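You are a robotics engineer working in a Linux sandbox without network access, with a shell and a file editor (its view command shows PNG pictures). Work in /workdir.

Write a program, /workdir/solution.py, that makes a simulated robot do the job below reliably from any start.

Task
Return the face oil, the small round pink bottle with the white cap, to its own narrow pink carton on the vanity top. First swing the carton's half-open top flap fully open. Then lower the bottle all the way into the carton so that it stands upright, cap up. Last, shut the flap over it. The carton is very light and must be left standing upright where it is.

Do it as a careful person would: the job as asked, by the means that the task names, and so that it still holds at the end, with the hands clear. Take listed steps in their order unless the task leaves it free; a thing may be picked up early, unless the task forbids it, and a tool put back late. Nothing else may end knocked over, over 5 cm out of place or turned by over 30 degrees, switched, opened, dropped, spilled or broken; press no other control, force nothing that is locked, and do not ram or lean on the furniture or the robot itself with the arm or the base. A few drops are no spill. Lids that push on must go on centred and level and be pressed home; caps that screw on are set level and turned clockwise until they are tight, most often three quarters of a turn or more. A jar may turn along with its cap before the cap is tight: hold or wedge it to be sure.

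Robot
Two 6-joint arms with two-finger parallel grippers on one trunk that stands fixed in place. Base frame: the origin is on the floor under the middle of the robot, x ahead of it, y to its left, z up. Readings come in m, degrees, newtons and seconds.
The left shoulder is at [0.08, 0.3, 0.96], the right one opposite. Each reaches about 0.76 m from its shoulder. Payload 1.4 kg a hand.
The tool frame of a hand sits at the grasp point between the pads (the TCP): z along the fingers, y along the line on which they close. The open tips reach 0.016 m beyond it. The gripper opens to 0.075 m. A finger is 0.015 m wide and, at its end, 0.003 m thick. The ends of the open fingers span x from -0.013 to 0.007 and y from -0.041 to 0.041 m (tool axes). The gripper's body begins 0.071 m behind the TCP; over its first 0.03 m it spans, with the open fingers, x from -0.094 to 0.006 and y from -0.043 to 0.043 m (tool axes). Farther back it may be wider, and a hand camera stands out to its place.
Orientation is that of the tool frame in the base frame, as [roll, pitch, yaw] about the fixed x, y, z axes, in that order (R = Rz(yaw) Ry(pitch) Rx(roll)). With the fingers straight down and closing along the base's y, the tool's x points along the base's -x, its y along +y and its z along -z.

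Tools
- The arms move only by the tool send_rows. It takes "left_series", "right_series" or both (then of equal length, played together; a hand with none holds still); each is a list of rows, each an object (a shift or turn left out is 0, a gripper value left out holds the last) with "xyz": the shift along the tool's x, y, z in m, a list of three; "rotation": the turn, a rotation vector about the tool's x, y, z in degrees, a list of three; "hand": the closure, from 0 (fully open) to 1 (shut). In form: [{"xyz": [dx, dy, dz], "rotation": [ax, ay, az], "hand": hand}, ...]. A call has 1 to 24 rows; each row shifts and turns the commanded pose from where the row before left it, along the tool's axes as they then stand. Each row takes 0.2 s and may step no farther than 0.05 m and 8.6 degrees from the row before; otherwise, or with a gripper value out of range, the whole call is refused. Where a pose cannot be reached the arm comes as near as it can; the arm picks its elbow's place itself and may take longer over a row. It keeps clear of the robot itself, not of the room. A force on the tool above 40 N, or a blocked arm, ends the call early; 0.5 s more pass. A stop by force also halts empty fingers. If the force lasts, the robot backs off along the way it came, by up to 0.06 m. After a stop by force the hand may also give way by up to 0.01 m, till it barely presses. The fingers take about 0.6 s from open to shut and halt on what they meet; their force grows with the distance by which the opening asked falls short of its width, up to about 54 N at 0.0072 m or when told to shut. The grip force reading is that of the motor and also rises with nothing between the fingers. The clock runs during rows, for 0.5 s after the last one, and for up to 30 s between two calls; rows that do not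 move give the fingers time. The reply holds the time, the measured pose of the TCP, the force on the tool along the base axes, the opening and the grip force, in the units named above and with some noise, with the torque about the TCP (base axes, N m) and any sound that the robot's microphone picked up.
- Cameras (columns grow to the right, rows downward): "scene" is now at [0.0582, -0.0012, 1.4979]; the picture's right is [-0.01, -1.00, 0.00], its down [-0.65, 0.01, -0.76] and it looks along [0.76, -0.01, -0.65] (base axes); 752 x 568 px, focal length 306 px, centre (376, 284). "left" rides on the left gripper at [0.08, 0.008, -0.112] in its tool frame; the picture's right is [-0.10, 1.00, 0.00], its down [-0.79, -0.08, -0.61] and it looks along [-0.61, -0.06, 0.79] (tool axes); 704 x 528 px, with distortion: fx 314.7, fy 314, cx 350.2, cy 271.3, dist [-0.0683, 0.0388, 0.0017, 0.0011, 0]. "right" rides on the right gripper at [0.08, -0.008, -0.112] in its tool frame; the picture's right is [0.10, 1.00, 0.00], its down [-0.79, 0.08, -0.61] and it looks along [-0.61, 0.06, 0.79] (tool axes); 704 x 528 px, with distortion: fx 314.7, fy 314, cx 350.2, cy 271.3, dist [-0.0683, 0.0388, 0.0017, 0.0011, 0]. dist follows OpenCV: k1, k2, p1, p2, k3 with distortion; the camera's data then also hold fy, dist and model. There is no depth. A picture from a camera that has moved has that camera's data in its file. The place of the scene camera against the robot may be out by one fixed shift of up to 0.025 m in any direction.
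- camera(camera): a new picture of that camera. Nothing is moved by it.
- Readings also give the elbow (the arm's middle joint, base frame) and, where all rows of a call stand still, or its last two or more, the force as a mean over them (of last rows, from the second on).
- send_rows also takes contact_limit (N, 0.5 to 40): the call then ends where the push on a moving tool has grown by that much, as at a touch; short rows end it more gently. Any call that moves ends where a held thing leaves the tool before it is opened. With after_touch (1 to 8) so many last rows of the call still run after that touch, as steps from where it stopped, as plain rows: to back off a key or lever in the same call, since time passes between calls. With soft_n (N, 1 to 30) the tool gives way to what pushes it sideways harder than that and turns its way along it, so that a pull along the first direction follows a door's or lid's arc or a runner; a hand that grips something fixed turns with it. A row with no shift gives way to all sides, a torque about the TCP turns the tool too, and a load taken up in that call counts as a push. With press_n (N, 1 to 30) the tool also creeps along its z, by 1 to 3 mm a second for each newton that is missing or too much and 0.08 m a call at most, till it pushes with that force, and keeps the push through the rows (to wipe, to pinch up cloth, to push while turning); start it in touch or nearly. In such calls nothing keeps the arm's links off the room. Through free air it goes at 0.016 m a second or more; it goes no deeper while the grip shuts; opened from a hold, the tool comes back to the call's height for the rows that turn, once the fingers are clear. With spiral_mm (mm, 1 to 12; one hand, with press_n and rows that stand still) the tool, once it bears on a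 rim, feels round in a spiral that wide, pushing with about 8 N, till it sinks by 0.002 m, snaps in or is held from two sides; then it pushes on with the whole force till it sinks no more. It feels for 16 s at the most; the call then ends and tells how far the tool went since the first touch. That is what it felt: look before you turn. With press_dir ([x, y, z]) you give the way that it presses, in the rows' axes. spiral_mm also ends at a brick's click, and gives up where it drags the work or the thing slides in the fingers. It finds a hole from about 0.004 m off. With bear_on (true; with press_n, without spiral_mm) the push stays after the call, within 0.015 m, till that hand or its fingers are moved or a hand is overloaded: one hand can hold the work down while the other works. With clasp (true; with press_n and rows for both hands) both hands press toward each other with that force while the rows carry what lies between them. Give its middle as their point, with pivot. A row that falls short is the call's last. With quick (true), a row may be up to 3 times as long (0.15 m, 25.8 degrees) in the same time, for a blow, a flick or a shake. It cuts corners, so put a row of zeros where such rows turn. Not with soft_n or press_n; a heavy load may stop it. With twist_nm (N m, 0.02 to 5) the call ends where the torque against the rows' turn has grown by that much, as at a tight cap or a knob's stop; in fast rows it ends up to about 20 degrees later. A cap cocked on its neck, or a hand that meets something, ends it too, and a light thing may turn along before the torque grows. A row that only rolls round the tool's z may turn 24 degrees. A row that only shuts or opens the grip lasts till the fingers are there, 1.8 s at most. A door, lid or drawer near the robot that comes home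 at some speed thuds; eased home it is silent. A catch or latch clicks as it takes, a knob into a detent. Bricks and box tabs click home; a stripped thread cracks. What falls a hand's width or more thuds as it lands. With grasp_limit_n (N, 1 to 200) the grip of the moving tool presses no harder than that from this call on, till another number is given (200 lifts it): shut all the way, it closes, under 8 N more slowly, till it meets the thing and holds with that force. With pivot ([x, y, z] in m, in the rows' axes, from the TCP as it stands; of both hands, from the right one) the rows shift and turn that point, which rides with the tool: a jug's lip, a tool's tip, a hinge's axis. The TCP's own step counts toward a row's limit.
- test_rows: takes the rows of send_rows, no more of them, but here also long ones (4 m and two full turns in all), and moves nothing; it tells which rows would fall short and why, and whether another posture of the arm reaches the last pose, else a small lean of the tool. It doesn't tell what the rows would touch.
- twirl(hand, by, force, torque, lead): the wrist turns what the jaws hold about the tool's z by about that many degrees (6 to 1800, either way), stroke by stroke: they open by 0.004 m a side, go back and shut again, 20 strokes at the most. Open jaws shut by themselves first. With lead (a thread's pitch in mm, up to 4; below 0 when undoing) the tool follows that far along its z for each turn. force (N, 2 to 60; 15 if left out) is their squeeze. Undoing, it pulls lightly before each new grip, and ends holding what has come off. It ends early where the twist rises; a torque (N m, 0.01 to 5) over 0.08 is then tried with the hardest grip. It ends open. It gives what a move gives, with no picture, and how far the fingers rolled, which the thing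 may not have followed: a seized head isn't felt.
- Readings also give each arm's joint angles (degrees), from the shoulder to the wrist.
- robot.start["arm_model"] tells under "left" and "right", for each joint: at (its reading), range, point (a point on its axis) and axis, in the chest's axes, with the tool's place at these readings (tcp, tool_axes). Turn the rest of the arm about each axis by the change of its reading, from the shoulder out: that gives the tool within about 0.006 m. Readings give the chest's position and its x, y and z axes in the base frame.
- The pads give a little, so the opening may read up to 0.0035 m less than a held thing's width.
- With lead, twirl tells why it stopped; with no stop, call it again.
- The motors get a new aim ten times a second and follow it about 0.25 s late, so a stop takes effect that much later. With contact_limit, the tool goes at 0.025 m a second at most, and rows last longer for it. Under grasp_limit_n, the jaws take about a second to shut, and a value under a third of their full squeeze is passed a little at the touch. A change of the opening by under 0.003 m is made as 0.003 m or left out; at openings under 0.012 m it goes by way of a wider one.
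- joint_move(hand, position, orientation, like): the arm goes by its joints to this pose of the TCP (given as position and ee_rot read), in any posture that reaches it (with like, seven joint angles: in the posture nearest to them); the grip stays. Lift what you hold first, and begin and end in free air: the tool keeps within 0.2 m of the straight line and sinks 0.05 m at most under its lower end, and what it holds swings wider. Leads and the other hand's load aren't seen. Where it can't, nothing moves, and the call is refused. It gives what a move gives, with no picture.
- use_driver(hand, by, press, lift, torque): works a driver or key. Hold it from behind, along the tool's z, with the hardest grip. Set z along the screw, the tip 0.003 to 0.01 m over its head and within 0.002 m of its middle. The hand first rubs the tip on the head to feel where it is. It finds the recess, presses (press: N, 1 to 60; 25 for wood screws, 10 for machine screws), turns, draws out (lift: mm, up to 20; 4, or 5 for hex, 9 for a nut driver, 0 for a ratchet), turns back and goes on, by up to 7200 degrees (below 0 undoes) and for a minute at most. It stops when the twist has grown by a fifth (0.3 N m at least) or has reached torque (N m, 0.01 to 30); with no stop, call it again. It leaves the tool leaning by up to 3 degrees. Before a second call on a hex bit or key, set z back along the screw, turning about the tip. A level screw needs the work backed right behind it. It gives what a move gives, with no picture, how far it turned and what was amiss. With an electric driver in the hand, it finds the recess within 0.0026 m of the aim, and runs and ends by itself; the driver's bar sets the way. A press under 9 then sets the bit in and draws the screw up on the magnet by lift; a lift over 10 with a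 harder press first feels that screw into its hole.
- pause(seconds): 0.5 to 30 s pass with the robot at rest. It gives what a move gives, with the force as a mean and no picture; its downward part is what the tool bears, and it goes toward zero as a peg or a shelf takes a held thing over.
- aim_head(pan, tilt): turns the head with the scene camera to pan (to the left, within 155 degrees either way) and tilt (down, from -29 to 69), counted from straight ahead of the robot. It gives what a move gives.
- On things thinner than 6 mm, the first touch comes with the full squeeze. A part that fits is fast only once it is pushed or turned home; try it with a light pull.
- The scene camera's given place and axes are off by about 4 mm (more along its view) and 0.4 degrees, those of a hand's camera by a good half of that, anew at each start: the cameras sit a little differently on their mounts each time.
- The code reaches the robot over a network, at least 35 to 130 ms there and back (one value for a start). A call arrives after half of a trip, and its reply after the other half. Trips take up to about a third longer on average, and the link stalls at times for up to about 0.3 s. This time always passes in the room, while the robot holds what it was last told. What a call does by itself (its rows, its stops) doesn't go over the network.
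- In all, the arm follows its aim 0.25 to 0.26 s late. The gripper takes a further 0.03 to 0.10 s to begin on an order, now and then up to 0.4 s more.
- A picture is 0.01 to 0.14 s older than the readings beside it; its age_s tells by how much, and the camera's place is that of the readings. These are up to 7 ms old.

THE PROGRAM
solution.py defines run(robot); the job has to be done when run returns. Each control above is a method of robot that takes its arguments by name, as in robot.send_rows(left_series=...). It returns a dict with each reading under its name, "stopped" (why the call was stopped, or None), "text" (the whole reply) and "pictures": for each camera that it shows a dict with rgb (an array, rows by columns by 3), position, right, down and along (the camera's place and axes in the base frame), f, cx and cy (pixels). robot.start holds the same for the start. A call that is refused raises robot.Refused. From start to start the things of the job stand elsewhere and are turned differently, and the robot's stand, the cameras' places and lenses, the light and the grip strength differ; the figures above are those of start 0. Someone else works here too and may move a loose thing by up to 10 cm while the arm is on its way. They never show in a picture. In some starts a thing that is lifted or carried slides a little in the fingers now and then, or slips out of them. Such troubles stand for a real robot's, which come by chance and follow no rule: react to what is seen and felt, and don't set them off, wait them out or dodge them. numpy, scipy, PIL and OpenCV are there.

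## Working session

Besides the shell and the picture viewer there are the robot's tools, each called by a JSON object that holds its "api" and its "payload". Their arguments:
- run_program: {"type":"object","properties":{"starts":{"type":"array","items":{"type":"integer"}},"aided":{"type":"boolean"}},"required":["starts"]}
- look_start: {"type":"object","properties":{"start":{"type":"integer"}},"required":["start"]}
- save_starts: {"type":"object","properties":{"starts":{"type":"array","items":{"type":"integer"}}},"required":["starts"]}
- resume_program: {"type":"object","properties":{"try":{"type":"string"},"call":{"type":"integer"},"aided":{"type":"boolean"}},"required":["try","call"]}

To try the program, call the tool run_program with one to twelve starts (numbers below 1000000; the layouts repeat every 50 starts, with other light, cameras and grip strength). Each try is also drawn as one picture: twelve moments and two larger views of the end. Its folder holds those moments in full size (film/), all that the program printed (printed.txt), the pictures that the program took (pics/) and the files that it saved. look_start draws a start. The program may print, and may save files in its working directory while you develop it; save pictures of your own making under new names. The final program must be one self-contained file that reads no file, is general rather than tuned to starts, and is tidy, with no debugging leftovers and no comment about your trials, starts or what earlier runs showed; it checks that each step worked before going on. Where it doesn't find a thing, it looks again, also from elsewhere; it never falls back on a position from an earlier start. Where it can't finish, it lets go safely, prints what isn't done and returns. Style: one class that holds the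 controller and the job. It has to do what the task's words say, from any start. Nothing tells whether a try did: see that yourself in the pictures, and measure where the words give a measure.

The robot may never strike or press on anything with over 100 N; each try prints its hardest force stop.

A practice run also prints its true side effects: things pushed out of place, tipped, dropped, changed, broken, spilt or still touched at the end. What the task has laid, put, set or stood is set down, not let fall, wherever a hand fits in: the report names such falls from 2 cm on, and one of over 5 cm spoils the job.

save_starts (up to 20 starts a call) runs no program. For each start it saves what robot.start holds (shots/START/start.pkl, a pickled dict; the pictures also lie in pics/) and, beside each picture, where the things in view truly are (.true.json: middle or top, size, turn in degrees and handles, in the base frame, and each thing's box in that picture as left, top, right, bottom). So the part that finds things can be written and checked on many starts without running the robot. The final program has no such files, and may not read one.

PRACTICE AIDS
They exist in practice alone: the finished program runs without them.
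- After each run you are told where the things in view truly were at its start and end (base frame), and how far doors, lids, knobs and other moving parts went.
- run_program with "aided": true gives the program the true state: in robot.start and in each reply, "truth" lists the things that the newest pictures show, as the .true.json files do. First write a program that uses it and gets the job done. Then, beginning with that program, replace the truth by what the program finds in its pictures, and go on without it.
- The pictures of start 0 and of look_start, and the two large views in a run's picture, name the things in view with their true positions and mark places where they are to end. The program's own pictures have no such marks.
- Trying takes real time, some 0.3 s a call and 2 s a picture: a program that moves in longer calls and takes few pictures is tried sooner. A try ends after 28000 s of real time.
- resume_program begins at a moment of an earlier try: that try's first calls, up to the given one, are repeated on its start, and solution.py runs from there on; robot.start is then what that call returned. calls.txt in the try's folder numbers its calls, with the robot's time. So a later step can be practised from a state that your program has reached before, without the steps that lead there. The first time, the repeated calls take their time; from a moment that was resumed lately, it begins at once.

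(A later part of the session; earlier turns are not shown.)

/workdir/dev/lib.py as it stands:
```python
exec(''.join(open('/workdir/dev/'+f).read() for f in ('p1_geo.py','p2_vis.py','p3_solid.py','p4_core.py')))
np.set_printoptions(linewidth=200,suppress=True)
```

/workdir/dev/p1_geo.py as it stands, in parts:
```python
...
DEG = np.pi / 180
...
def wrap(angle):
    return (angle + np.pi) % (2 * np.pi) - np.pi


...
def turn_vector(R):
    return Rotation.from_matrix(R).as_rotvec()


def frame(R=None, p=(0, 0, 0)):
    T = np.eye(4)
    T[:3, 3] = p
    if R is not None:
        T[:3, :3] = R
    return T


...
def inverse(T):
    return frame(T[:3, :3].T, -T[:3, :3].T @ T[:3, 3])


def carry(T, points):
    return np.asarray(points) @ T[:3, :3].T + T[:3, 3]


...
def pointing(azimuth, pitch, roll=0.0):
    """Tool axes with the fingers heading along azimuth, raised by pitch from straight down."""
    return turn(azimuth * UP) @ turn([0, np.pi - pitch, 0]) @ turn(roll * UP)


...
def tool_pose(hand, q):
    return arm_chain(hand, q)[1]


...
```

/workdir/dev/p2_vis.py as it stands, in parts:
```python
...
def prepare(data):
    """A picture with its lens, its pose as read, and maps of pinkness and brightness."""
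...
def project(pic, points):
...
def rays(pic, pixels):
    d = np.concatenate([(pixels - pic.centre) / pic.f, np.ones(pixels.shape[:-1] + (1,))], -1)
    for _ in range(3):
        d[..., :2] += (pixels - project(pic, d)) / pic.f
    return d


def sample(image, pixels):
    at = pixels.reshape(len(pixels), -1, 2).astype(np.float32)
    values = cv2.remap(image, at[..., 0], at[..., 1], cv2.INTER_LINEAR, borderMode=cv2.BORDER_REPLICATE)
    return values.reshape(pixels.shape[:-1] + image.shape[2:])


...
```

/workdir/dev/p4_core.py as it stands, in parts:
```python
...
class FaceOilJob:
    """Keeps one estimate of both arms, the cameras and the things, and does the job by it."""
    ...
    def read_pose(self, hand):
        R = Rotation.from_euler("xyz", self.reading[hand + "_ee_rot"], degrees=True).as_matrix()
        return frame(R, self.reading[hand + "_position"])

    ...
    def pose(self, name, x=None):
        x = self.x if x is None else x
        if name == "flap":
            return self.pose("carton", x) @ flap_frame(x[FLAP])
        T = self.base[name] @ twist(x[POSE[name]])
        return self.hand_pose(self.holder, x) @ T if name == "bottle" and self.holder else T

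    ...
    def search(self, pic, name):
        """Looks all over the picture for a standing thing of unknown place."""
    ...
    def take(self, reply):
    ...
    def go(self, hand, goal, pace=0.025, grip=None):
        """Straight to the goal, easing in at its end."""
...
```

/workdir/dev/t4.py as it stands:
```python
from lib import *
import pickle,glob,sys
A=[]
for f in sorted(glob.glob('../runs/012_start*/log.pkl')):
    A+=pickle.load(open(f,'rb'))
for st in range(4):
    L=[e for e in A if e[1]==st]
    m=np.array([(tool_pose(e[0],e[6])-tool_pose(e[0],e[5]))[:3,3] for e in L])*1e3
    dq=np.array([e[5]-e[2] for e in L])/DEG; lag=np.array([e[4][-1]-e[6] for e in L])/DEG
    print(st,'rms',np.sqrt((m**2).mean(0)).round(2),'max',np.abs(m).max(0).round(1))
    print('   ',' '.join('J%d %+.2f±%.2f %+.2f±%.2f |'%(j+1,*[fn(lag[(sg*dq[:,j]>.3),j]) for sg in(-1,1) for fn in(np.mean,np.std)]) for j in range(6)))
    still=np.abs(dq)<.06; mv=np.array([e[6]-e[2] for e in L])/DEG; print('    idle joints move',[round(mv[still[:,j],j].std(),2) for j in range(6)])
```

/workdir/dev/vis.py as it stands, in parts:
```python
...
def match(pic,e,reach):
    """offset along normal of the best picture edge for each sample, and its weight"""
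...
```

{"api": "run_program", "payload": {"starts": [0,50], "aided": true}}

```text
start 0: the program ran to its end; ended at 368 s after 170 calls; force stops 0; side effects: none; picture: runs/012_start0/film.png
truly, at the start (base frame, m): face oil box flap middle [0.521, -0.036, 1.009], turned to 45.0 degrees (shut 0.0, open 160.0); face oil bottle middle [0.581, 0.128, 0.922], turned 168.0 degrees; oil box top [0.517, -0.036, 0.882], turned -85.0 degrees; mirror cord middle [0.441, -0.467, 0.887]; mirror light knob middle [0.509, -0.365, 0.918], turned to 0.0 degrees (shut 0.0, open 90.0); makeup mirror middle [0.538, -0.408, 1.03], turned -146.0 degrees; right vanity drawer middle [0.572, -0.383, 0.752], slid to 0.0 (shut 0.0, open 0.36); tissue box middle [0.466, -0.58, 0.936], turned -90.0 degrees; face oil cap middle [0.581, 0.128, 0.971], turned 168.0 degrees; face oil box middle [0.517, -0.036, 0.936], turned -85.0 degrees; mirror plug middle [0.592, -0.501, 0.888], turned -108.0 degrees; paper towel roll middle [0.635, -0.25, 1.021], turned 110.0 degrees; rose mist bottle middle [0.664, -0.392, 0.933], turned -125.0 degrees; cat toy pack middle [0.556, -0.588, 0.964], turned -98.0 degrees; rose mist cap middle [0.664, -0.392, 0.992], turned -125.0 degrees; makeup mirror head middle [0.538, -0.408, 1.173], turned to 37.0 degrees (shut -20.0, open 200.0)
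truly, at the end (base frame, m): face oil box flap middle [0.521, -0.036, 1.009], turned to 45.0 degrees (shut 0.0, open 160.0); face oil bottle middle [0.581, 0.128, 0.922], turned 168.0 degrees; oil box top [0.517, -0.036, 0.882], turned -85.0 degrees; mirror light knob middle [0.509, -0.365, 0.918], turned to 0.0 degrees (shut 0.0, open 90.0); makeup mirror head middle [0.538, -0.408, 1.173], turned to 37.0 degrees (shut -20.0, open 200.0); mirror cord middle [0.441, -0.467, 0.887]; makeup mirror middle [0.538, -0.408, 1.03], turned -146.0 degrees; face oil cap middle [0.581, 0.128, 0.971], turned 168.0 degrees; paper towel roll middle [0.635, -0.25, 1.021], turned 110.0 degrees; face oil box middle [0.517, -0.036, 0.936], turned -85.0 degrees; tissue box middle [0.466, -0.58, 0.936], turned -90.0 degrees; rose mist cap middle [0.664, -0.392, 0.992], turned -125.0 degrees; mirror plug middle [0.592, -0.501, 0.888], turned -108.0 degrees; rose mist bottle middle [0.664, -0.392, 0.933], turned -125.0 degrees; pink lotion spray button middle [0.688, -0.164, 1.006], slid to -0.0 (shut 0.0, open 0.005); pink lotion cap middle [0.688, -0.164, 0.998], turned -96.0 degrees
truly, parts that move: face oil box flap turns from 0 (shut) to 160 (open) degrees: 45 at the start, 45 to 45 on the way, 45 at the end; mirror light knob turns from 0 (shut) to 90 (open) degrees: 0 at the start, 0 to 0 on the way, 0 at the end; right vanity drawer slides from 0 (shut) to 360 (open) mm: 0 at the start, 0 to 0 on the way, 0 at the end; makeup mirror head turns from -20 (shut) to 200 (open) degrees: 37 at the start, 37 to 37 on the way, 37 at the end; pink lotion spray button slides from 0 (shut) to 5 (open) mm: -0 at the start, -0 to -0 on the way, -0 at the end
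time: 3.9
left_position: [0.2795, 0.2686, 1.0812]
left_ee_rot: [-179.7, 30.2, 169.5]
left_ft_force: [-0.9, 0.4, -0.1]
left_moment: [-0.01, 0.03, 0.02]
left_opening: 0.075
left_gripper_force: 0.0
left_joint angles: [7.2, -24.1, 0.0, 102.0, 72.0, 88.0, -2.8]
left_elbow: [-0.0271, 0.3109, 1.2009]
right
time: 7.8
left_position: [0.2794, 0.2686, 1.0812]
left_ee_rot: [-179.7, 30.1, 169.5]
left_ft_force: [0.3, 0.8, 0.1]
left_moment: [-0.01, 0.04, 0.01]
left_opening: 0.075
left_gripper_force: 0.1
left_joint angles: [7.2, -24.1, 0.0, 102.0, 72.0, 88.0, -2.8]
left_elbow: [-0.0271, 0.3109, 1.2009]
right_p

start 50: the program ran to its end; ended at 356 s after 170 calls; force stops 0; side effects: none; picture: runs/012_start50/film.png
truly, at the start (base frame, m): face oil box flap middle [0.521, -0.036, 1.009], turned to 45.0 degrees (shut 0.0, open 160.0); face oil bottle middle [0.581, 0.128, 0.922], turned 168.0 degrees; oil box top [0.517, -0.036, 0.882], turned -85.0 degrees; mirror cord middle [0.441, -0.467, 0.887]; makeup mirror middle [0.538, -0.408, 1.03], turned -146.0 degrees; right vanity drawer middle [0.572, -0.383, 0.752], slid to 0.0 (shut 0.0, open 0.36); tissue box middle [0.466, -0.58, 0.936], turned -90.0 degrees; face oil cap middle [0.581, 0.128, 0.971], turned 168.0 degrees; face oil box middle [0.517, -0.036, 0.936], turned -85.0 degrees; mirror plug middle [0.592, -0.501, 0.888], turned -108.0 degrees; paper towel roll middle [0.635, -0.25, 1.021], turned 110.0 degrees; rose mist bottle middle [0.664, -0.392, 0.933], turned -125.0 degrees; cat toy pack middle [0.556, -0.588, 0.964], turned -98.0 degrees; rose mist cap middle [0.664, -0.392, 0.992], turned -125.0 degrees; makeup mirror head middle [0.538, -0.408, 1.173], turned to 37.0 degrees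 (shut -20.0, open 200.0); catnip tube middle [0.6, -0.553, 0.938], turned -120.0 degrees
truly, at the end (base frame, m): face oil box flap middle [0.521, -0.036, 1.009], turned to 45.0 degrees (shut 0.0, open 160.0); face oil bottle middle [0.581, 0.128, 0.922], turned 168.0 degrees; oil box top [0.517, -0.036, 0.882], turned -85.0 degrees; mirror light knob middle [0.509, -0.365, 0.918], turned to 0.0 degrees (shut 0.0, open 90.0); makeup mirror head middle [0.538, -0.408, 1.173], turned to 37.0 degrees (shut -20.0, open 200.0); mirror cord middle [0.441, -0.467, 0.887]; makeup mirror middle [0.538, -0.408, 1.03], turned -146.0 degrees; face oil cap middle [0.581, 0.128, 0.971], turned 168.0 degrees; paper towel roll middle [0.635, -0.25, 1.021], turned 110.0 degrees; face oil box middle [0.517, -0.036, 0.936], turned -85.0 degrees; tissue box middle [0.466, -0.58, 0.936], turned -90.0 degrees; night light middle [0.379, -0.632, 1.218], turned 180.0 degrees; rose mist cap middle [0.664, -0.392, 0.992], turned -125.0 degrees; mirror plug middle [0.592, -0.501, 0.888], turned -108.0 degrees; rose mist bottle middle [0.664, -0.392, 0.933], turned -125.0 degrees; pink lotion spray button middle [0.688, -0.164, 1.006], slid to -0.0 (shut 0.0, open 0.005)
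truly, parts that move: face oil box flap turns from 0 (shut) to 160 (open) degrees: 45 at the start, 45 to 45 on the way, 45 at the end; right vanity drawer slides from 0 (shut) to 360 (open) mm: 0 at the start, 0 to 0 on the way, 0 at the end; makeup mirror head turns from -20 (shut) to 200 (open) degrees: 37 at the start, 37 to 37 on the way, 37 at the end; eye wash box flap turns from 0 (shut) to 160 (open) degrees: -0 at the start, -0 to -0 on the way, -0 at the end; cold tap lever turns from 0 (shut) to 75 (open) degrees: 0 at the start, 0 to 0 on the way, 0 at the end; mirror light knob turns from 0 (shut) to 90 (open) degrees: 0 at the start, 0 to 0 on the way, 0 at the end; pink lotion spray button slides from 0 (shut) to 5 (open) mm: -0 at the start, -0 to -0 on the way, -0 at the end
time: 3.8
left_position: [0.28, 0.2688, 1.0808]
left_ee_rot: [-179.6, 30.2, 169.7]
left_ft_force: [0.0, 0.8, 0.4]
left_moment: [0.01, 0.0, 0.0]
left_opening: 0.0751
left_gripper_force: 0.0
left_joint angles: [7.2, -24.1, 0.0, 102.1, 71.8, 88.0, -2.7]
left_elbow: [-0.027, 0.311, 1.201]
right_position
time: 7.5
left_position: [0.28, 0.2688, 1.0808]
left_ee_rot: [-179.6, 30.3, 169.7]
left_ft_force: [-0.8, 0.6, 0.0]
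left_moment: [0.01, 0.01, -0.03]
left_opening: 0.0751
left_gripper_force: 0.0
left_joint angles: [7.2, -24.1, 0.0, 102.1, 71.8, 88.0, -2.8]
left_elbow: [-0.027, 0.311, 1.201]
right_posi
```

```bash
cd /workdir/dev; python3 t4.py 2>&1 | grep -v -i warn
```

```text
  ret = _var(a, axis=axis, dtype=dtype, out=out, ddof=ddof,
  arrmean = um.true_divide(arrmean, div, out=arrmean,
  ret = ret.dtype.type(ret / rcount)
0 rms [1.26 1.38 2.33] max [2.9 5.  5.4]
    J1 -0.43±0.23 +0.17±0.23 | J2 -0.62±0.24 +0.70±0.21 | J3 -1.01±0.37 -0.03±0.39 | J4 -0.24±0.44 +0.72±0.39 | J5 -0.60±0.37 +0.36±0.30 | J6 -0.28±0.17 +0.28±0.18 |
    idle joints move [np.float64(0.08), np.float64(0.25), np.float64(0.4), np.float64(nan), np.float64(0.25), np.float64(0.13)]
1 rms [1.22 1.39 2.02] max [3.5 4.3 5.3]
    J1 -0.41±0.26 +0.21±0.16 | J2 -0.63±0.20 +0.69±0.22 | J3 -1.05±0.37 +0.11±0.38 | J4 -0.22±0.43 +0.69±0.52 | J5 -0.61±0.41 +0.37±0.24 | J6 -0.32±0.20 +0.33±0.18 |
    idle joints move [np.float64(0.06), np.float64(0.23), np.float64(0.75), np.float64(0.3), np.float64(0.21), np.float64(0.13)]
2 rms [1.32 1.45 2.27] max [3.2 5.  6.1]
    J1 -0.45±0.22 +0.22±0.22 | J2 -0.64±0.20 +0.68±0.17 | J3 -1.08±0.32 -0.05±0.34 | J4 -0.18±0.45 +0.79±0.28 | J5 -0.62±0.32 +0.36±0.27 | J6 -0.28±0.15 +0.23±0.19 |
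    idle joints move [np.float64(0.08), np.float64(0.12), np.float64(0.19), np.float64(0.26), np.float64(0.28), np.float64(0.1)]
3 rms [1.26 1.34 2.44] max [2.8 4.7 6.1]
    J1 -0.40±0.22 +0.19±0.18 | J2 -0.60±0.17 +0.72±0.24 | J3 -1.09±0.38 +0.02±0.32 | J4 -0.13±0.47 +0.76±0.41 | J5 -0.61±0.35 +0.35±0.28 | J6 -0.37±0.28 +0.27±0.21 |
    idle joints move [np.float64(0.13), np.float64(0.19), np.float64(0.56), np.float64(0.14), np.float64(0.25), np.float64(0.17)]
```

```bash
cd /workdir/dev; cat > t5.py <<'EOF'
from lib import *
import pickle,glob,sys,warnings
warnings.simplefilter('ignore')
for f in sorted(glob.glob('../runs/012_start*/log.pkl')):
  A=pickle.load(open(f,'rb'))
  for b in range(8):
    L=A[20*b:20*b+20]
    dq=np.array([e[5]-e[2] for e in L])/DEG; lag=np.array([e[4][-1]-e[6] for e in L])/DEG
    c=np.array([(tool_pose(e[0],e[4][-1])-tool_pose(e[0],e[6]))[:3,3] for e in L])*1e3
    print(L[0][0][0],' '.join('%+.2f±%.2f %+.2f±%.2f |'%(*[fn(lag[(sg*dq[:,j]>.3),j]) for sg in(-1,1) for fn in(np.mean,np.std)],) for j in range(6)),c.mean(0).round(1))
EOF
python3 t5.py
```

```text
l -0.24±0.08 +0.29±0.07 | -0.69±0.19 +0.61±0.15 | -0.84±0.29 +0.23±0.29 | -0.29±0.21 +0.69±0.35 | -0.20±0.22 +0.47±0.15 | -0.30±0.11 +0.41±0.12 | [-0.6  0.1  1.5]
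l -0.02±0.04 +0.45±0.13 | -0.47±0.12 +0.99±0.24 | -1.09±0.34 -0.04±0.23 | -0.05±0.17 +0.84±0.28 | -0.02±0.14 +0.61±0.18 | -0.07±0.02 +0.37±0.13 | [0.7 1.4 2.5]
l -0.13±0.06 +0.34±0.09 | -0.30±0.18 +1.00±0.14 | -1.06±0.21 -0.27±0.32 | -0.19±0.36 +0.75±0.20 | -0.26±0.14 +0.56±0.08 | -0.35±0.09 +0.25±0.18 | [ 2.  -0.   0.5]
l -0.24±0.10 +0.28±0.09 | -0.37±0.22 +0.92±0.10 | -1.20±0.27 -0.14±0.45 | +0.18±0.59 +0.90±0.27 | -0.49±0.13 +0.26±0.22 | -0.24±0.05 +0.21±0.10 | [ 1.9  0.3 -0.9]
r -0.16±0.08 +0.34±0.15 | -0.71±0.16 +0.51±0.16 | -0.78±0.25 +0.29±0.34 | -0.60±0.33 +0.72±0.18 | -0.24±0.20 +0.45±0.17 | -0.07±0.08 +0.28±0.11 | [-0.1  0.4  1. ]
r -0.27±0.11 +0.22±0.11 | -0.65±0.16 +0.66±0.11 | -0.98±0.38 +0.19±0.35 | -0.23±0.31 +0.75±0.40 | -0.42±0.25 +0.29±0.34 | +0.01±0.00 +0.48±0.04 | [ 0.1 -0.8  1.4]
r -0.38±0.08 +0.10±0.03 | -0.54±0.11 +0.76±0.12 | -1.24±0.26 -0.30±0.28 | +0.27±0.44 +0.96±0.34 | -0.71±0.14 +0.08±0.08 | -0.13±0.11 +0.34±0.18 | [0.2 0.4 2.6]
r -0.59±0.07 -0.07±0.03 | -0.63±0.08 +0.63±0.16 | -1.54±0.37 -0.36±0.17 | +0.53±0.39 +1.22±0.32 | -0.99±0.10 -0.09±0.13 | -0.13±0.12 +0.29±0.25 | [ 1.  -0.9  4. ]
l -0.39±0.07 +0.14±0.10 | -0.71±0.17 +0.58±0.16 | -0.75±0.19 +0.10±0.28 | -0.34±0.32 +0.58±0.15 | -0.57±0.12 +0.19±0.20 | -0.35±0.09 +0.43±0.14 | [-0.2 -0.3  1.7]
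l -0.57±0.10 +0.00±0.00 | -0.68±0.11 +0.69±0.14 | -1.34±0.29 +0.07±0.15 | -0.27±0.20 +1.04±0.30 | -0.81±0.14 -0.01±0.00 | -0.45±0.11 +0.16±0.00 | [-1.1 -2.3  3. ]
l -0.66±0.14 -0.23±0.14 | -0.83±0.14 +0.51±0.12 | -1.19±0.33 +0.04±0.14 | -0.06±0.16 +0.98±0.32 | -0.96±0.20 -0.11±0.18 | -0.48±0.13 -0.01±0.13 | [-0.2 -2.6  4.1]
l -0.87±0.15 -0.40±0.11 | -0.63±0.23 +0.61±0.14 | -1.32±0.29 -0.43±0.39 | +0.12±0.30 +0.85±0.33 | -1.06±0.23 -0.55±0.00 | -0.51±0.29 -0.04±0.11 | [ 0.8 -4.   5.1]
r -0.40±0.13 +0.19±0.05 | -0.67±0.15 +0.74±0.07 | -0.85±0.20 +0.44±0.14 | -0.63±0.27 +0.38±0.14 | -0.49±0.15 +0.35±0.09 | -0.30±0.14 +0.25±0.03 | [ 0.7 -0.6  2.3]
r -0.37±0.09 +0.15±0.08 | -0.69±0.23 +0.61±0.20 | -0.74±0.38 +0.21±0.32 | -0.48±0.23 +0.21±0.28 | -0.18±0.07 +0.44±0.17 | -0.43±0.18 +0.25±0.14 | [ 1.6 -0.9  2.4]
r -0.26±0.02 +0.19±0.06 | -0.52±0.19 +0.71±0.08 | -0.98±0.22 -0.14±0.29 | -0.45±0.26 +0.29±0.27 | -0.17±0.12 +0.47±0.13 | -0.28±0.20 +0.24±0.16 | [2.3 0.1 2. ]
r -0.31±0.10 +0.19±0.09 | -0.61±0.19 +0.51±0.13 | -0.80±0.13 -0.10±0.18 | -0.39±0.34 +0.03±0.31 | -0.29±0.07 +0.45±0.17 | -0.14±0.05 +0.20±0.10 | [ 2.2 -0.1  2.7]
```

```bash
cd /workdir/dev; cat > e9.py <<'EOF'
np.set_printoptions(linewidth=200,suppress=True)
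def run(robot):
    s=FaceOilJob(robot); h='left'
    s.go(h,frame(pointing(-20*DEG,50*DEG),[0.42,0.2,1.12]))
    def test(name,rows,n):
        A=s.read_pose(h)
        for i in range(n): s.take(robot.send_rows(left_series=rows))
        D=inverse(A)@s.read_pose(h); print(name,(D[:3,3]*1e3).round(1),(turn_vector(D[:3,:3])/DEG).round(2))
    test('prime',[{'xyz':[0,.01,0],'rotation':[0,0,3]}],1)
    test('y .04mm x240 = 9.6',[{'xyz':[0,.00004,0]}]*24,10)
    test('y .4mm x24 = 9.6',[{'xyz':[0,.0004,0]}]*24,1)
    test('y .4mm x24 calls = 9.6',[{'xyz':[0,.0004,0]}],24)
    test('rz .04 x120 = 4.8',[{'rotation':[0,0,.04]}]*24,5)
    test('rz .14 x48 = 6.7',[{'rotation':[0,0,.14]}]*24,2)
    test('rz .14 x24 calls = 3.4',[{'rotation':[0,0,.14]}],24)
    test('rz .014 x240 = 3.4',[{'rotation':[0,0,.014]}]*24,10)
    print(robot.test_rows(left_series=[{'xyz':[0,.01,0]}])['text'])
    print(s.reading['text'])
EOF
cat p1_geo.py p2_vis.py p3_solid.py p4_core.py e9.py > ../solution.py; ls ../runs/012_start0; head -3 ../runs/012_start0/calls.txt
```

```text
calls.txt
film
film.png
log.pkl
pics
printed.txt
solution.py
1 3.1 s send_rows
2 3.9 s joint_move
3 7.0 s send_rows
```

{"api": "run_program", "payload": {"starts": [0], "aided": true}}

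```text
start 0: the program ran to its end; ended at 196 s after 79 calls; force stops 0; side effects: none; picture: runs/013_start0/film.png
truly, at the start (base frame, m): face oil box flap middle [0.521, -0.036, 1.009], turned to 45.0 degrees (shut 0.0, open 160.0); face oil bottle middle [0.581, 0.128, 0.922], turned 168.0 degrees; oil box top [0.517, -0.036, 0.882], turned -85.0 degrees; mirror cord middle [0.441, -0.467, 0.887]; mirror light knob middle [0.509, -0.365, 0.918], turned to 0.0 degrees (shut 0.0, open 90.0); makeup mirror middle [0.538, -0.408, 1.03], turned -146.0 degrees; right vanity drawer middle [0.572, -0.383, 0.752], slid to 0.0 (shut 0.0, open 0.36); tissue box middle [0.466, -0.58, 0.936], turned -90.0 degrees; face oil cap middle [0.581, 0.128, 0.971], turned 168.0 degrees; face oil box middle [0.517, -0.036, 0.936], turned -85.0 degrees; mirror plug middle [0.592, -0.501, 0.888], turned -108.0 degrees; paper towel roll middle [0.635, -0.25, 1.021], turned 110.0 degrees; rose mist bottle middle [0.664, -0.392, 0.933], turned -125.0 degrees; cat toy pack middle [0.556, -0.588, 0.964], turned -98.0 degrees; rose mist cap middle [0.664, -0.392, 0.992], turned -125.0 degrees; makeup mirror head middle [0.538, -0.408, 1.173], turned to 37.0 degrees (shut -20.0, open 200.0)
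truly, at the end (base frame, m): face oil box flap middle [0.521, -0.036, 1.009], turned to 45.0 degrees (shut 0.0, open 160.0); face oil bottle middle [0.581, 0.128, 0.922], turned 168.0 degrees; oil box top [0.517, -0.036, 0.882], turned -85.0 degrees; mirror cord middle [0.441, -0.467, 0.887]; mirror light knob middle [0.509, -0.365, 0.918], turned to 0.0 degrees (shut 0.0, open 90.0); face oil cap middle [0.581, 0.128, 0.971], turned 168.0 degrees; makeup mirror middle [0.538, -0.408, 1.03], turned -146.0 degrees; right vanity drawer middle [0.572, -0.383, 0.752], slid to 0.0 (shut 0.0, open 0.36); tissue box middle [0.466, -0.58, 0.936], turned -90.0 degrees; face oil box middle [0.517, -0.036, 0.936], turned -85.0 degrees; mirror plug middle [0.592, -0.501, 0.888], turned -108.0 degrees; paper towel roll middle [0.635, -0.25, 1.021], turned 110.0 degrees; rose mist bottle middle [0.664, -0.392, 0.933], turned -125.0 degrees; cat toy pack middle [0.556, -0.588, 0.964], turned -98.0 degrees; rose mist cap middle [0.664, -0.392, 0.992], turned -125.0 degrees; makeup mirror head middle [0.538, -0.408, 1.173], turned to 37.0 degrees (shut -20.0, open 200.0)
truly, parts that move: face oil box flap turns from 0 (shut) to 160 (open) degrees: 45 at the start, 45 to 45 on the way, 45 at the end; mirror light knob turns from 0 (shut) to 90 (open) degrees: 0 at the start, 0 to 0 on the way, 0 at the end; right vanity drawer slides from 0 (shut) to 360 (open) mm: 0 at the start, 0 to 0 on the way, 0 at the end; makeup mirror head turns from -20 (shut) to 200 (open) degrees: 37 at the start, 37 to 37 on the way, 37 at the end
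prime [-1.5  7.9 -0.1] [ 0.28 -0.6   3.34]
y .04mm x240 = 9.6 [-0.   0.5  0.2] [-0.08  0.   -0.06]
y .4mm x24 = 9.6 [ 0.7  8.7 -0.3] [-0.1  -0.1  -0.01]
y .4mm x24 calls = 9.6 [-0.1  9.8  0.9] [0. 0. 0.]
rz .04 x120 = 4.8 [-2.5  1.6  0.1] [ 0.32 -0.17  4.37]
rz .14 x48 = 6.7 [ 0.6 -0.1  1.8] [0.27 0.17 6.73]
rz .14 x24 calls = 3.4 [ 0.4 -0.4  0.1] [-0.04  0.16  3.15]
rz .014 x240 = 3.4 [ 0.1  0.2 -0.2] [-0.08  0.07  2.66]
every row is in reach
time: 195.6
left_position: [0.4343, 0.2236, 1.1204]
left_ee_rot: [158.1, 46.2, 130.0]
left_ft_force: [0.9, 0.3, 0.9]
left_moment: [-0.01, 0.02, 0.02]
left_opening: 0.075
left_gripper_force: 0.1
left_joint angles: [11.2, -7.3, 0.0, 91.4, 46.3, 82.5, -26.0]
left_elbow: [0.046, 0.3029, 1.222]
right_position: [0.3073, -0.3001, 0.8848]
right_ee_rot: [179.5, 0.4, 179.9]
right_ft_force: [0.2, -0.4, 0.1]
right_moment: [0.01, 0.03, 0.01]
right_opening: 0.075
right_gripper_force: 0.1
right_joint angles: [-0.3, 7.9, 0.0, 118.3, 53.4, 89.5, -0.2]
right_elbow: [0.1159, -0.3002, 1.221]
left joints allow a turn about the tool's z of: [90.0, -150.0]
chest position: [-0.0, -0.0002, 0.96]
chest axes: [[1.0, 0.0, 0.0], [0.0, 1.0, 0.0], [0.0, 0.0, 1.0]]
head pan, tilt: [-0.7, 40.8]
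```

```bash
cd /workdir/dev; cat >> p2_vis.py <<'EOF'
def find_roll(pic, lens):
    """Pixel of the paper roll's top, a dark hole in a white ring, with the score of the match."""
    step = 0.004
    level = np.stack(np.meshgrid(np.arange(0.4, 0.92, step), np.arange(-0.6, 0.1, step), [ROLL_TOP], indexing="ij"), -1)
    pixels = project(pic, carry(inverse(lens), level[:, :, 0]))
    light = np.exp(np.minimum(sample(pic.maps[..., 1].copy(), pixels), 0))
    far = np.hypot(*np.mgrid[-12:13, -12:13]) * step
    hole, ring = far < 0.015, (far > 0.028) & (far < 0.042)
    darkest = cv2.erode(light, ring.astype(np.uint8))
    score = darkest - cv2.filter2D(light, -1, hole / hole.sum())
    best = np.unravel_index(np.argmax(cv2.GaussianBlur(score, (0, 0), 1)), score.shape)
    return pixels[best], score[best]


EOF
sed -i 's/^BODY_R, CAP_R, SHOULDER.*/&\nROLL_TOP = 1.163/' p1_geo.py
cat > t6.py <<'EOF'
from lib import *
import pickle,json,time
class R: pass
for i in range(50):
    r=R(); r.start=pickle.load(open(f'../shots/{i}/start.pkl','rb')); s=FaceOilJob(r)
    d={x['name']:x for x in json.load(open(f'../shots/{i}/pics/000_scene.true.json'))['things']}
    pic=prepare(r.start['pictures']['scene']); pic.camera='scene'; t=time.time()
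    px,sc=find_roll(pic,pic.pose); w=pic.pose[:3,:3]@rays(pic,px); P=pic.pose[:3,3]+w*(ROLL_TOP-pic.pose[2,3])/w[2]
    o='%d roll %.2f %s'%(i,sc,((P[:2]-d['paper towel roll']['centre'][:2])*1e3).round() if 'paper towel roll' in d else P.round(2))
    for n,key in(('carton','face oil box'),('bottle','face oil bottle')):
        f=s.search(pic,n)
        if f is None: o+=' NO '+n; continue
        T=s.pose(n); o+=' | %.2f %s'%(f.merit,((T[:2,3]-d[key]['centre'][:2])*1e3).round())
        if n=='carton': o+=' yaw %.0f'%(wrap(np.arctan2(T[1,0],T[0,0])-(d['oil box']['yaw']+90)*DEG)/DEG)
    print(o,'%.1fs'%(time.time()-t))
EOF
python3 t6.py
```

```text
0 roll 0.77 [21.  6.] | 1.89 [6. 8.] yaw -5 | 1.75 [ 8. 12.] 0.6s
1 roll 0.74 [ 21. -12.] | 1.85 [ 15. -13.] yaw -2 | 1.74 [ 17. -12.] 0.6s
2 roll 0.75 [-3.  8.] | 1.93 [-2.  4.] yaw 1 | 1.74 [0. 4.] 0.6s
3 roll 0.74 [-5.  8.] | 1.91 [-16.  11.] yaw 0 | 1.76 [-14.  11.] 0.7s
4 roll 0.73 [9. 2.] | 1.82 [-4.  6.] yaw -2 | 1.74 [-1.  7.] 0.5s
5 roll 0.76 [  3. -10.] | 1.65 [-2. -9.] yaw -0 | 1.46 [-3. -9.] 0.6s
6 roll 0.73 [1. 6.] | 1.91 [-9.  8.] yaw 1 | 1.75 [-9.  8.] 0.5s
7 roll 0.75 [-15.   2.] | 1.81 [-17.   1.] yaw -6 | 1.72 [-18.   3.] 0.5sTraceback (most recent call last):
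  File "/workdir/dev/t6.py", line 13, in <module>
    T=s.pose(n); o+=' | %.2f %s'%(f.merit,((T[:2,3]-d[key]['centre'][:2])*1e3).round())
                                                    ~^^^^^
KeyError: 'face oil box'
```

```bash
cd /workdir/dev; sed -i "s/        T=s.pose(n); o+=/        if key not in d: d[key]={'centre':d['oil box']['top'] if n=='carton' else [0,0]}\n        T=s.pose(n); o+=/" t6.py; python3 t6.py | tail -n +9
```

```text
8 roll 0.73 [ 13. -12.] | 1.89 [  6. -11.] yaw 1 | 1.75 [  7. -11.] 0.5s
9 roll 0.75 [ 0.64 -0.17  1.16] | 1.82 [ -1. -16.] yaw -0 | 1.74 [ -1. -16.] 0.5s
10 roll 0.74 [ 0.62 -0.15  1.16] | 1.97 [-17.  -1.] yaw -0 | 1.78 [-18.  -0.] 0.7s
11 roll 0.76 [-3. 14.] | 2.00 [-7. 12.] yaw 1 | 1.69 [-8. 12.] 0.6s
12 roll 0.76 [15. 10.] | 1.89 [-1. 12.] yaw -1 | 1.61 [ 1. 11.] 0.6s
13 roll 0.73 [ -9. -14.] | 1.82 [-17.  -8.] yaw -1 | 1.75 [-16.  -8.] 0.5s
14 roll 0.74 [ 11. -14.] | 2.03 [  4. -13.] yaw -1 | 1.69 [  4. -13.] 0.8s
15 roll 0.76 [  9. -12.] | 1.91 [-2. -9.] yaw 0 | 1.68 [-3. -9.] 0.6s
16 roll 0.75 [ 9. -4.] | 1.96 [ 8. -1.] yaw -3 | 1.67 [ 6. -0.] 0.6s
17 roll 0.73 [ 3. 14.] | 1.90 [-8. 17.] yaw -0 | 1.71 [-9. 17.] 0.7s
18 roll 0.71 [ 0.66 -0.14  1.16] | 1.92 [16. 11.] yaw -2 | 1.74 [14. 10.] 0.6s
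19 roll 0.74 [ -7. -12.] | 1.89 [ -7. -14.] yaw -1 | 1.70 [ -7. -14.] 0.5s
20 roll 0.72 [13. -0.] | 1.96 [15.  2.] yaw 3 | 1.71 [15.  1.] 0.6s
21 roll 0.72 [13. -4.] | 1.96 [-7.  3.] yaw 0 | 1.70 [-5.  4.] 0.8s
22 roll 0.75 [23. 12.] | 1.79 [18. 13.] yaw -0 | 1.72 [19. 14.] 0.5s
23 roll 0.75 [11. 18.] | 1.88 [ 4. 19.] yaw -1 | 1.69 [ 3. 18.] 0.7s
24 roll 0.75 [37. -4.] | 1.94 [27.  1.] yaw -1 | 1.70 [27.  2.] 0.7s
25 roll 0.74 [19. -4.] | 1.95 [14. -3.] yaw -1 | 1.77 [17. -2.] 0.8s
26 roll 0.75 [27. -6.] | 1.82 [11. -7.] yaw -0 | 1.64 [12. -6.] 0.7s
27 roll 0.71 [1. 2.] | 1.89 [4. 2.] yaw 1 | 1.71 [6. 0.] 0.6s
28 roll 0.77 [ 7. 20.] | 1.85 [ 1. 21.] yaw -1 | 1.67 [ 0. 21.] 0.7s
29 roll 0.70 [ 9. -8.] | 1.92 [ 6. -9.] yaw -5 | 1.78 [ 5. -8.] 0.5s
30 roll 0.74 [ 21. -18.] | 1.80 [ 1. -8.] yaw 0 | 1.70 [ 3. -8.] 0.7s
31 roll 0.74 [23.  6.] | 1.99 [14. 10.] yaw 1 | 1.80 [17. 11.] 0.9s
32 roll 0.72 [21.  2.] | 1.88 [13.  0.] yaw -2 | 1.74 [13.  1.] 0.5s
33 roll 0.71 [ 9. -4.] | 1.92 [10. -4.] yaw -0 | 1.69 [12. -4.] 0.5s
34 roll 0.74 [ 19. -14.] | 1.85 [ 1. -7.] yaw 0 | 1.73 [ 4. -6.] 0.7s
35 roll 0.73 [ -9. -18.] | 1.93 [-12. -16.] yaw -1 | 1.75 [-10. -16.] 0.8s
36 roll 0.76 [29.  4.] | 1.86 [16.  6.] yaw 0 | 1.70 [17.  6.] 0.8s
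37 roll 0.75 [ 0.62 -0.14  1.16] | 1.87 [-7.  9.] yaw 0 | 1.66 [-5.  9.] 0.7s
38 roll 0.74 [ 1. -8.] | 1.87 [-6. -9.] yaw -0 | 1.73 [-7. -8.] 0.6s
39 roll 0.71 [ 9. -4.] | 1.87 [-0. -2.] yaw 0 | 1.69 [-1. -2.] 0.8s
40 roll 0.74 [-11. -10.] | 1.90 [-12.  -9.] yaw 1 | 1.74 [-12. -10.] 0.5s
41 roll 0.74 [ 1. 12.] | 1.87 [-5. 13.] yaw 1 | 1.71 [-5. 14.] 1.0s
42 roll 0.74 [17. -8.] | 1.91 [16. -9.] yaw -0 | 1.71 [18. -8.] 1.0s
43 roll 0.73 [ 45. -10.] | 1.80 [22. -3.] yaw -0 | 1.72 [21. -2.] 0.7s
44 roll 0.72 [-7. -4.] | 1.93 [-11.  -1.] yaw -1 | 1.74 [-9.  1.] 1.0s
45 roll 0.74 [-7. -8.] | 1.87 [-19.  -3.] yaw -0 | 1.72 [-19.  -4.] 0.8s
46 roll 0.74 [-3. -8.] | 1.84 [ -3. -11.] yaw -2 | 1.69 [ -3. -11.] 0.6s
47 roll 0.77 [-13.   2.] | 1.78 [-11.   1.] yaw 1 | 1.59 [-11.   1.] 0.9s
48 roll 0.77 [ 15. -10.] | 1.90 [  8. -10.] yaw -0 | 1.72 [  9. -10.] 0.8s
49 roll 0.75 [21. -4.] | 1.98 [17. -2.] yaw -0 | 1.74 [20. -2.] 0.7s
```

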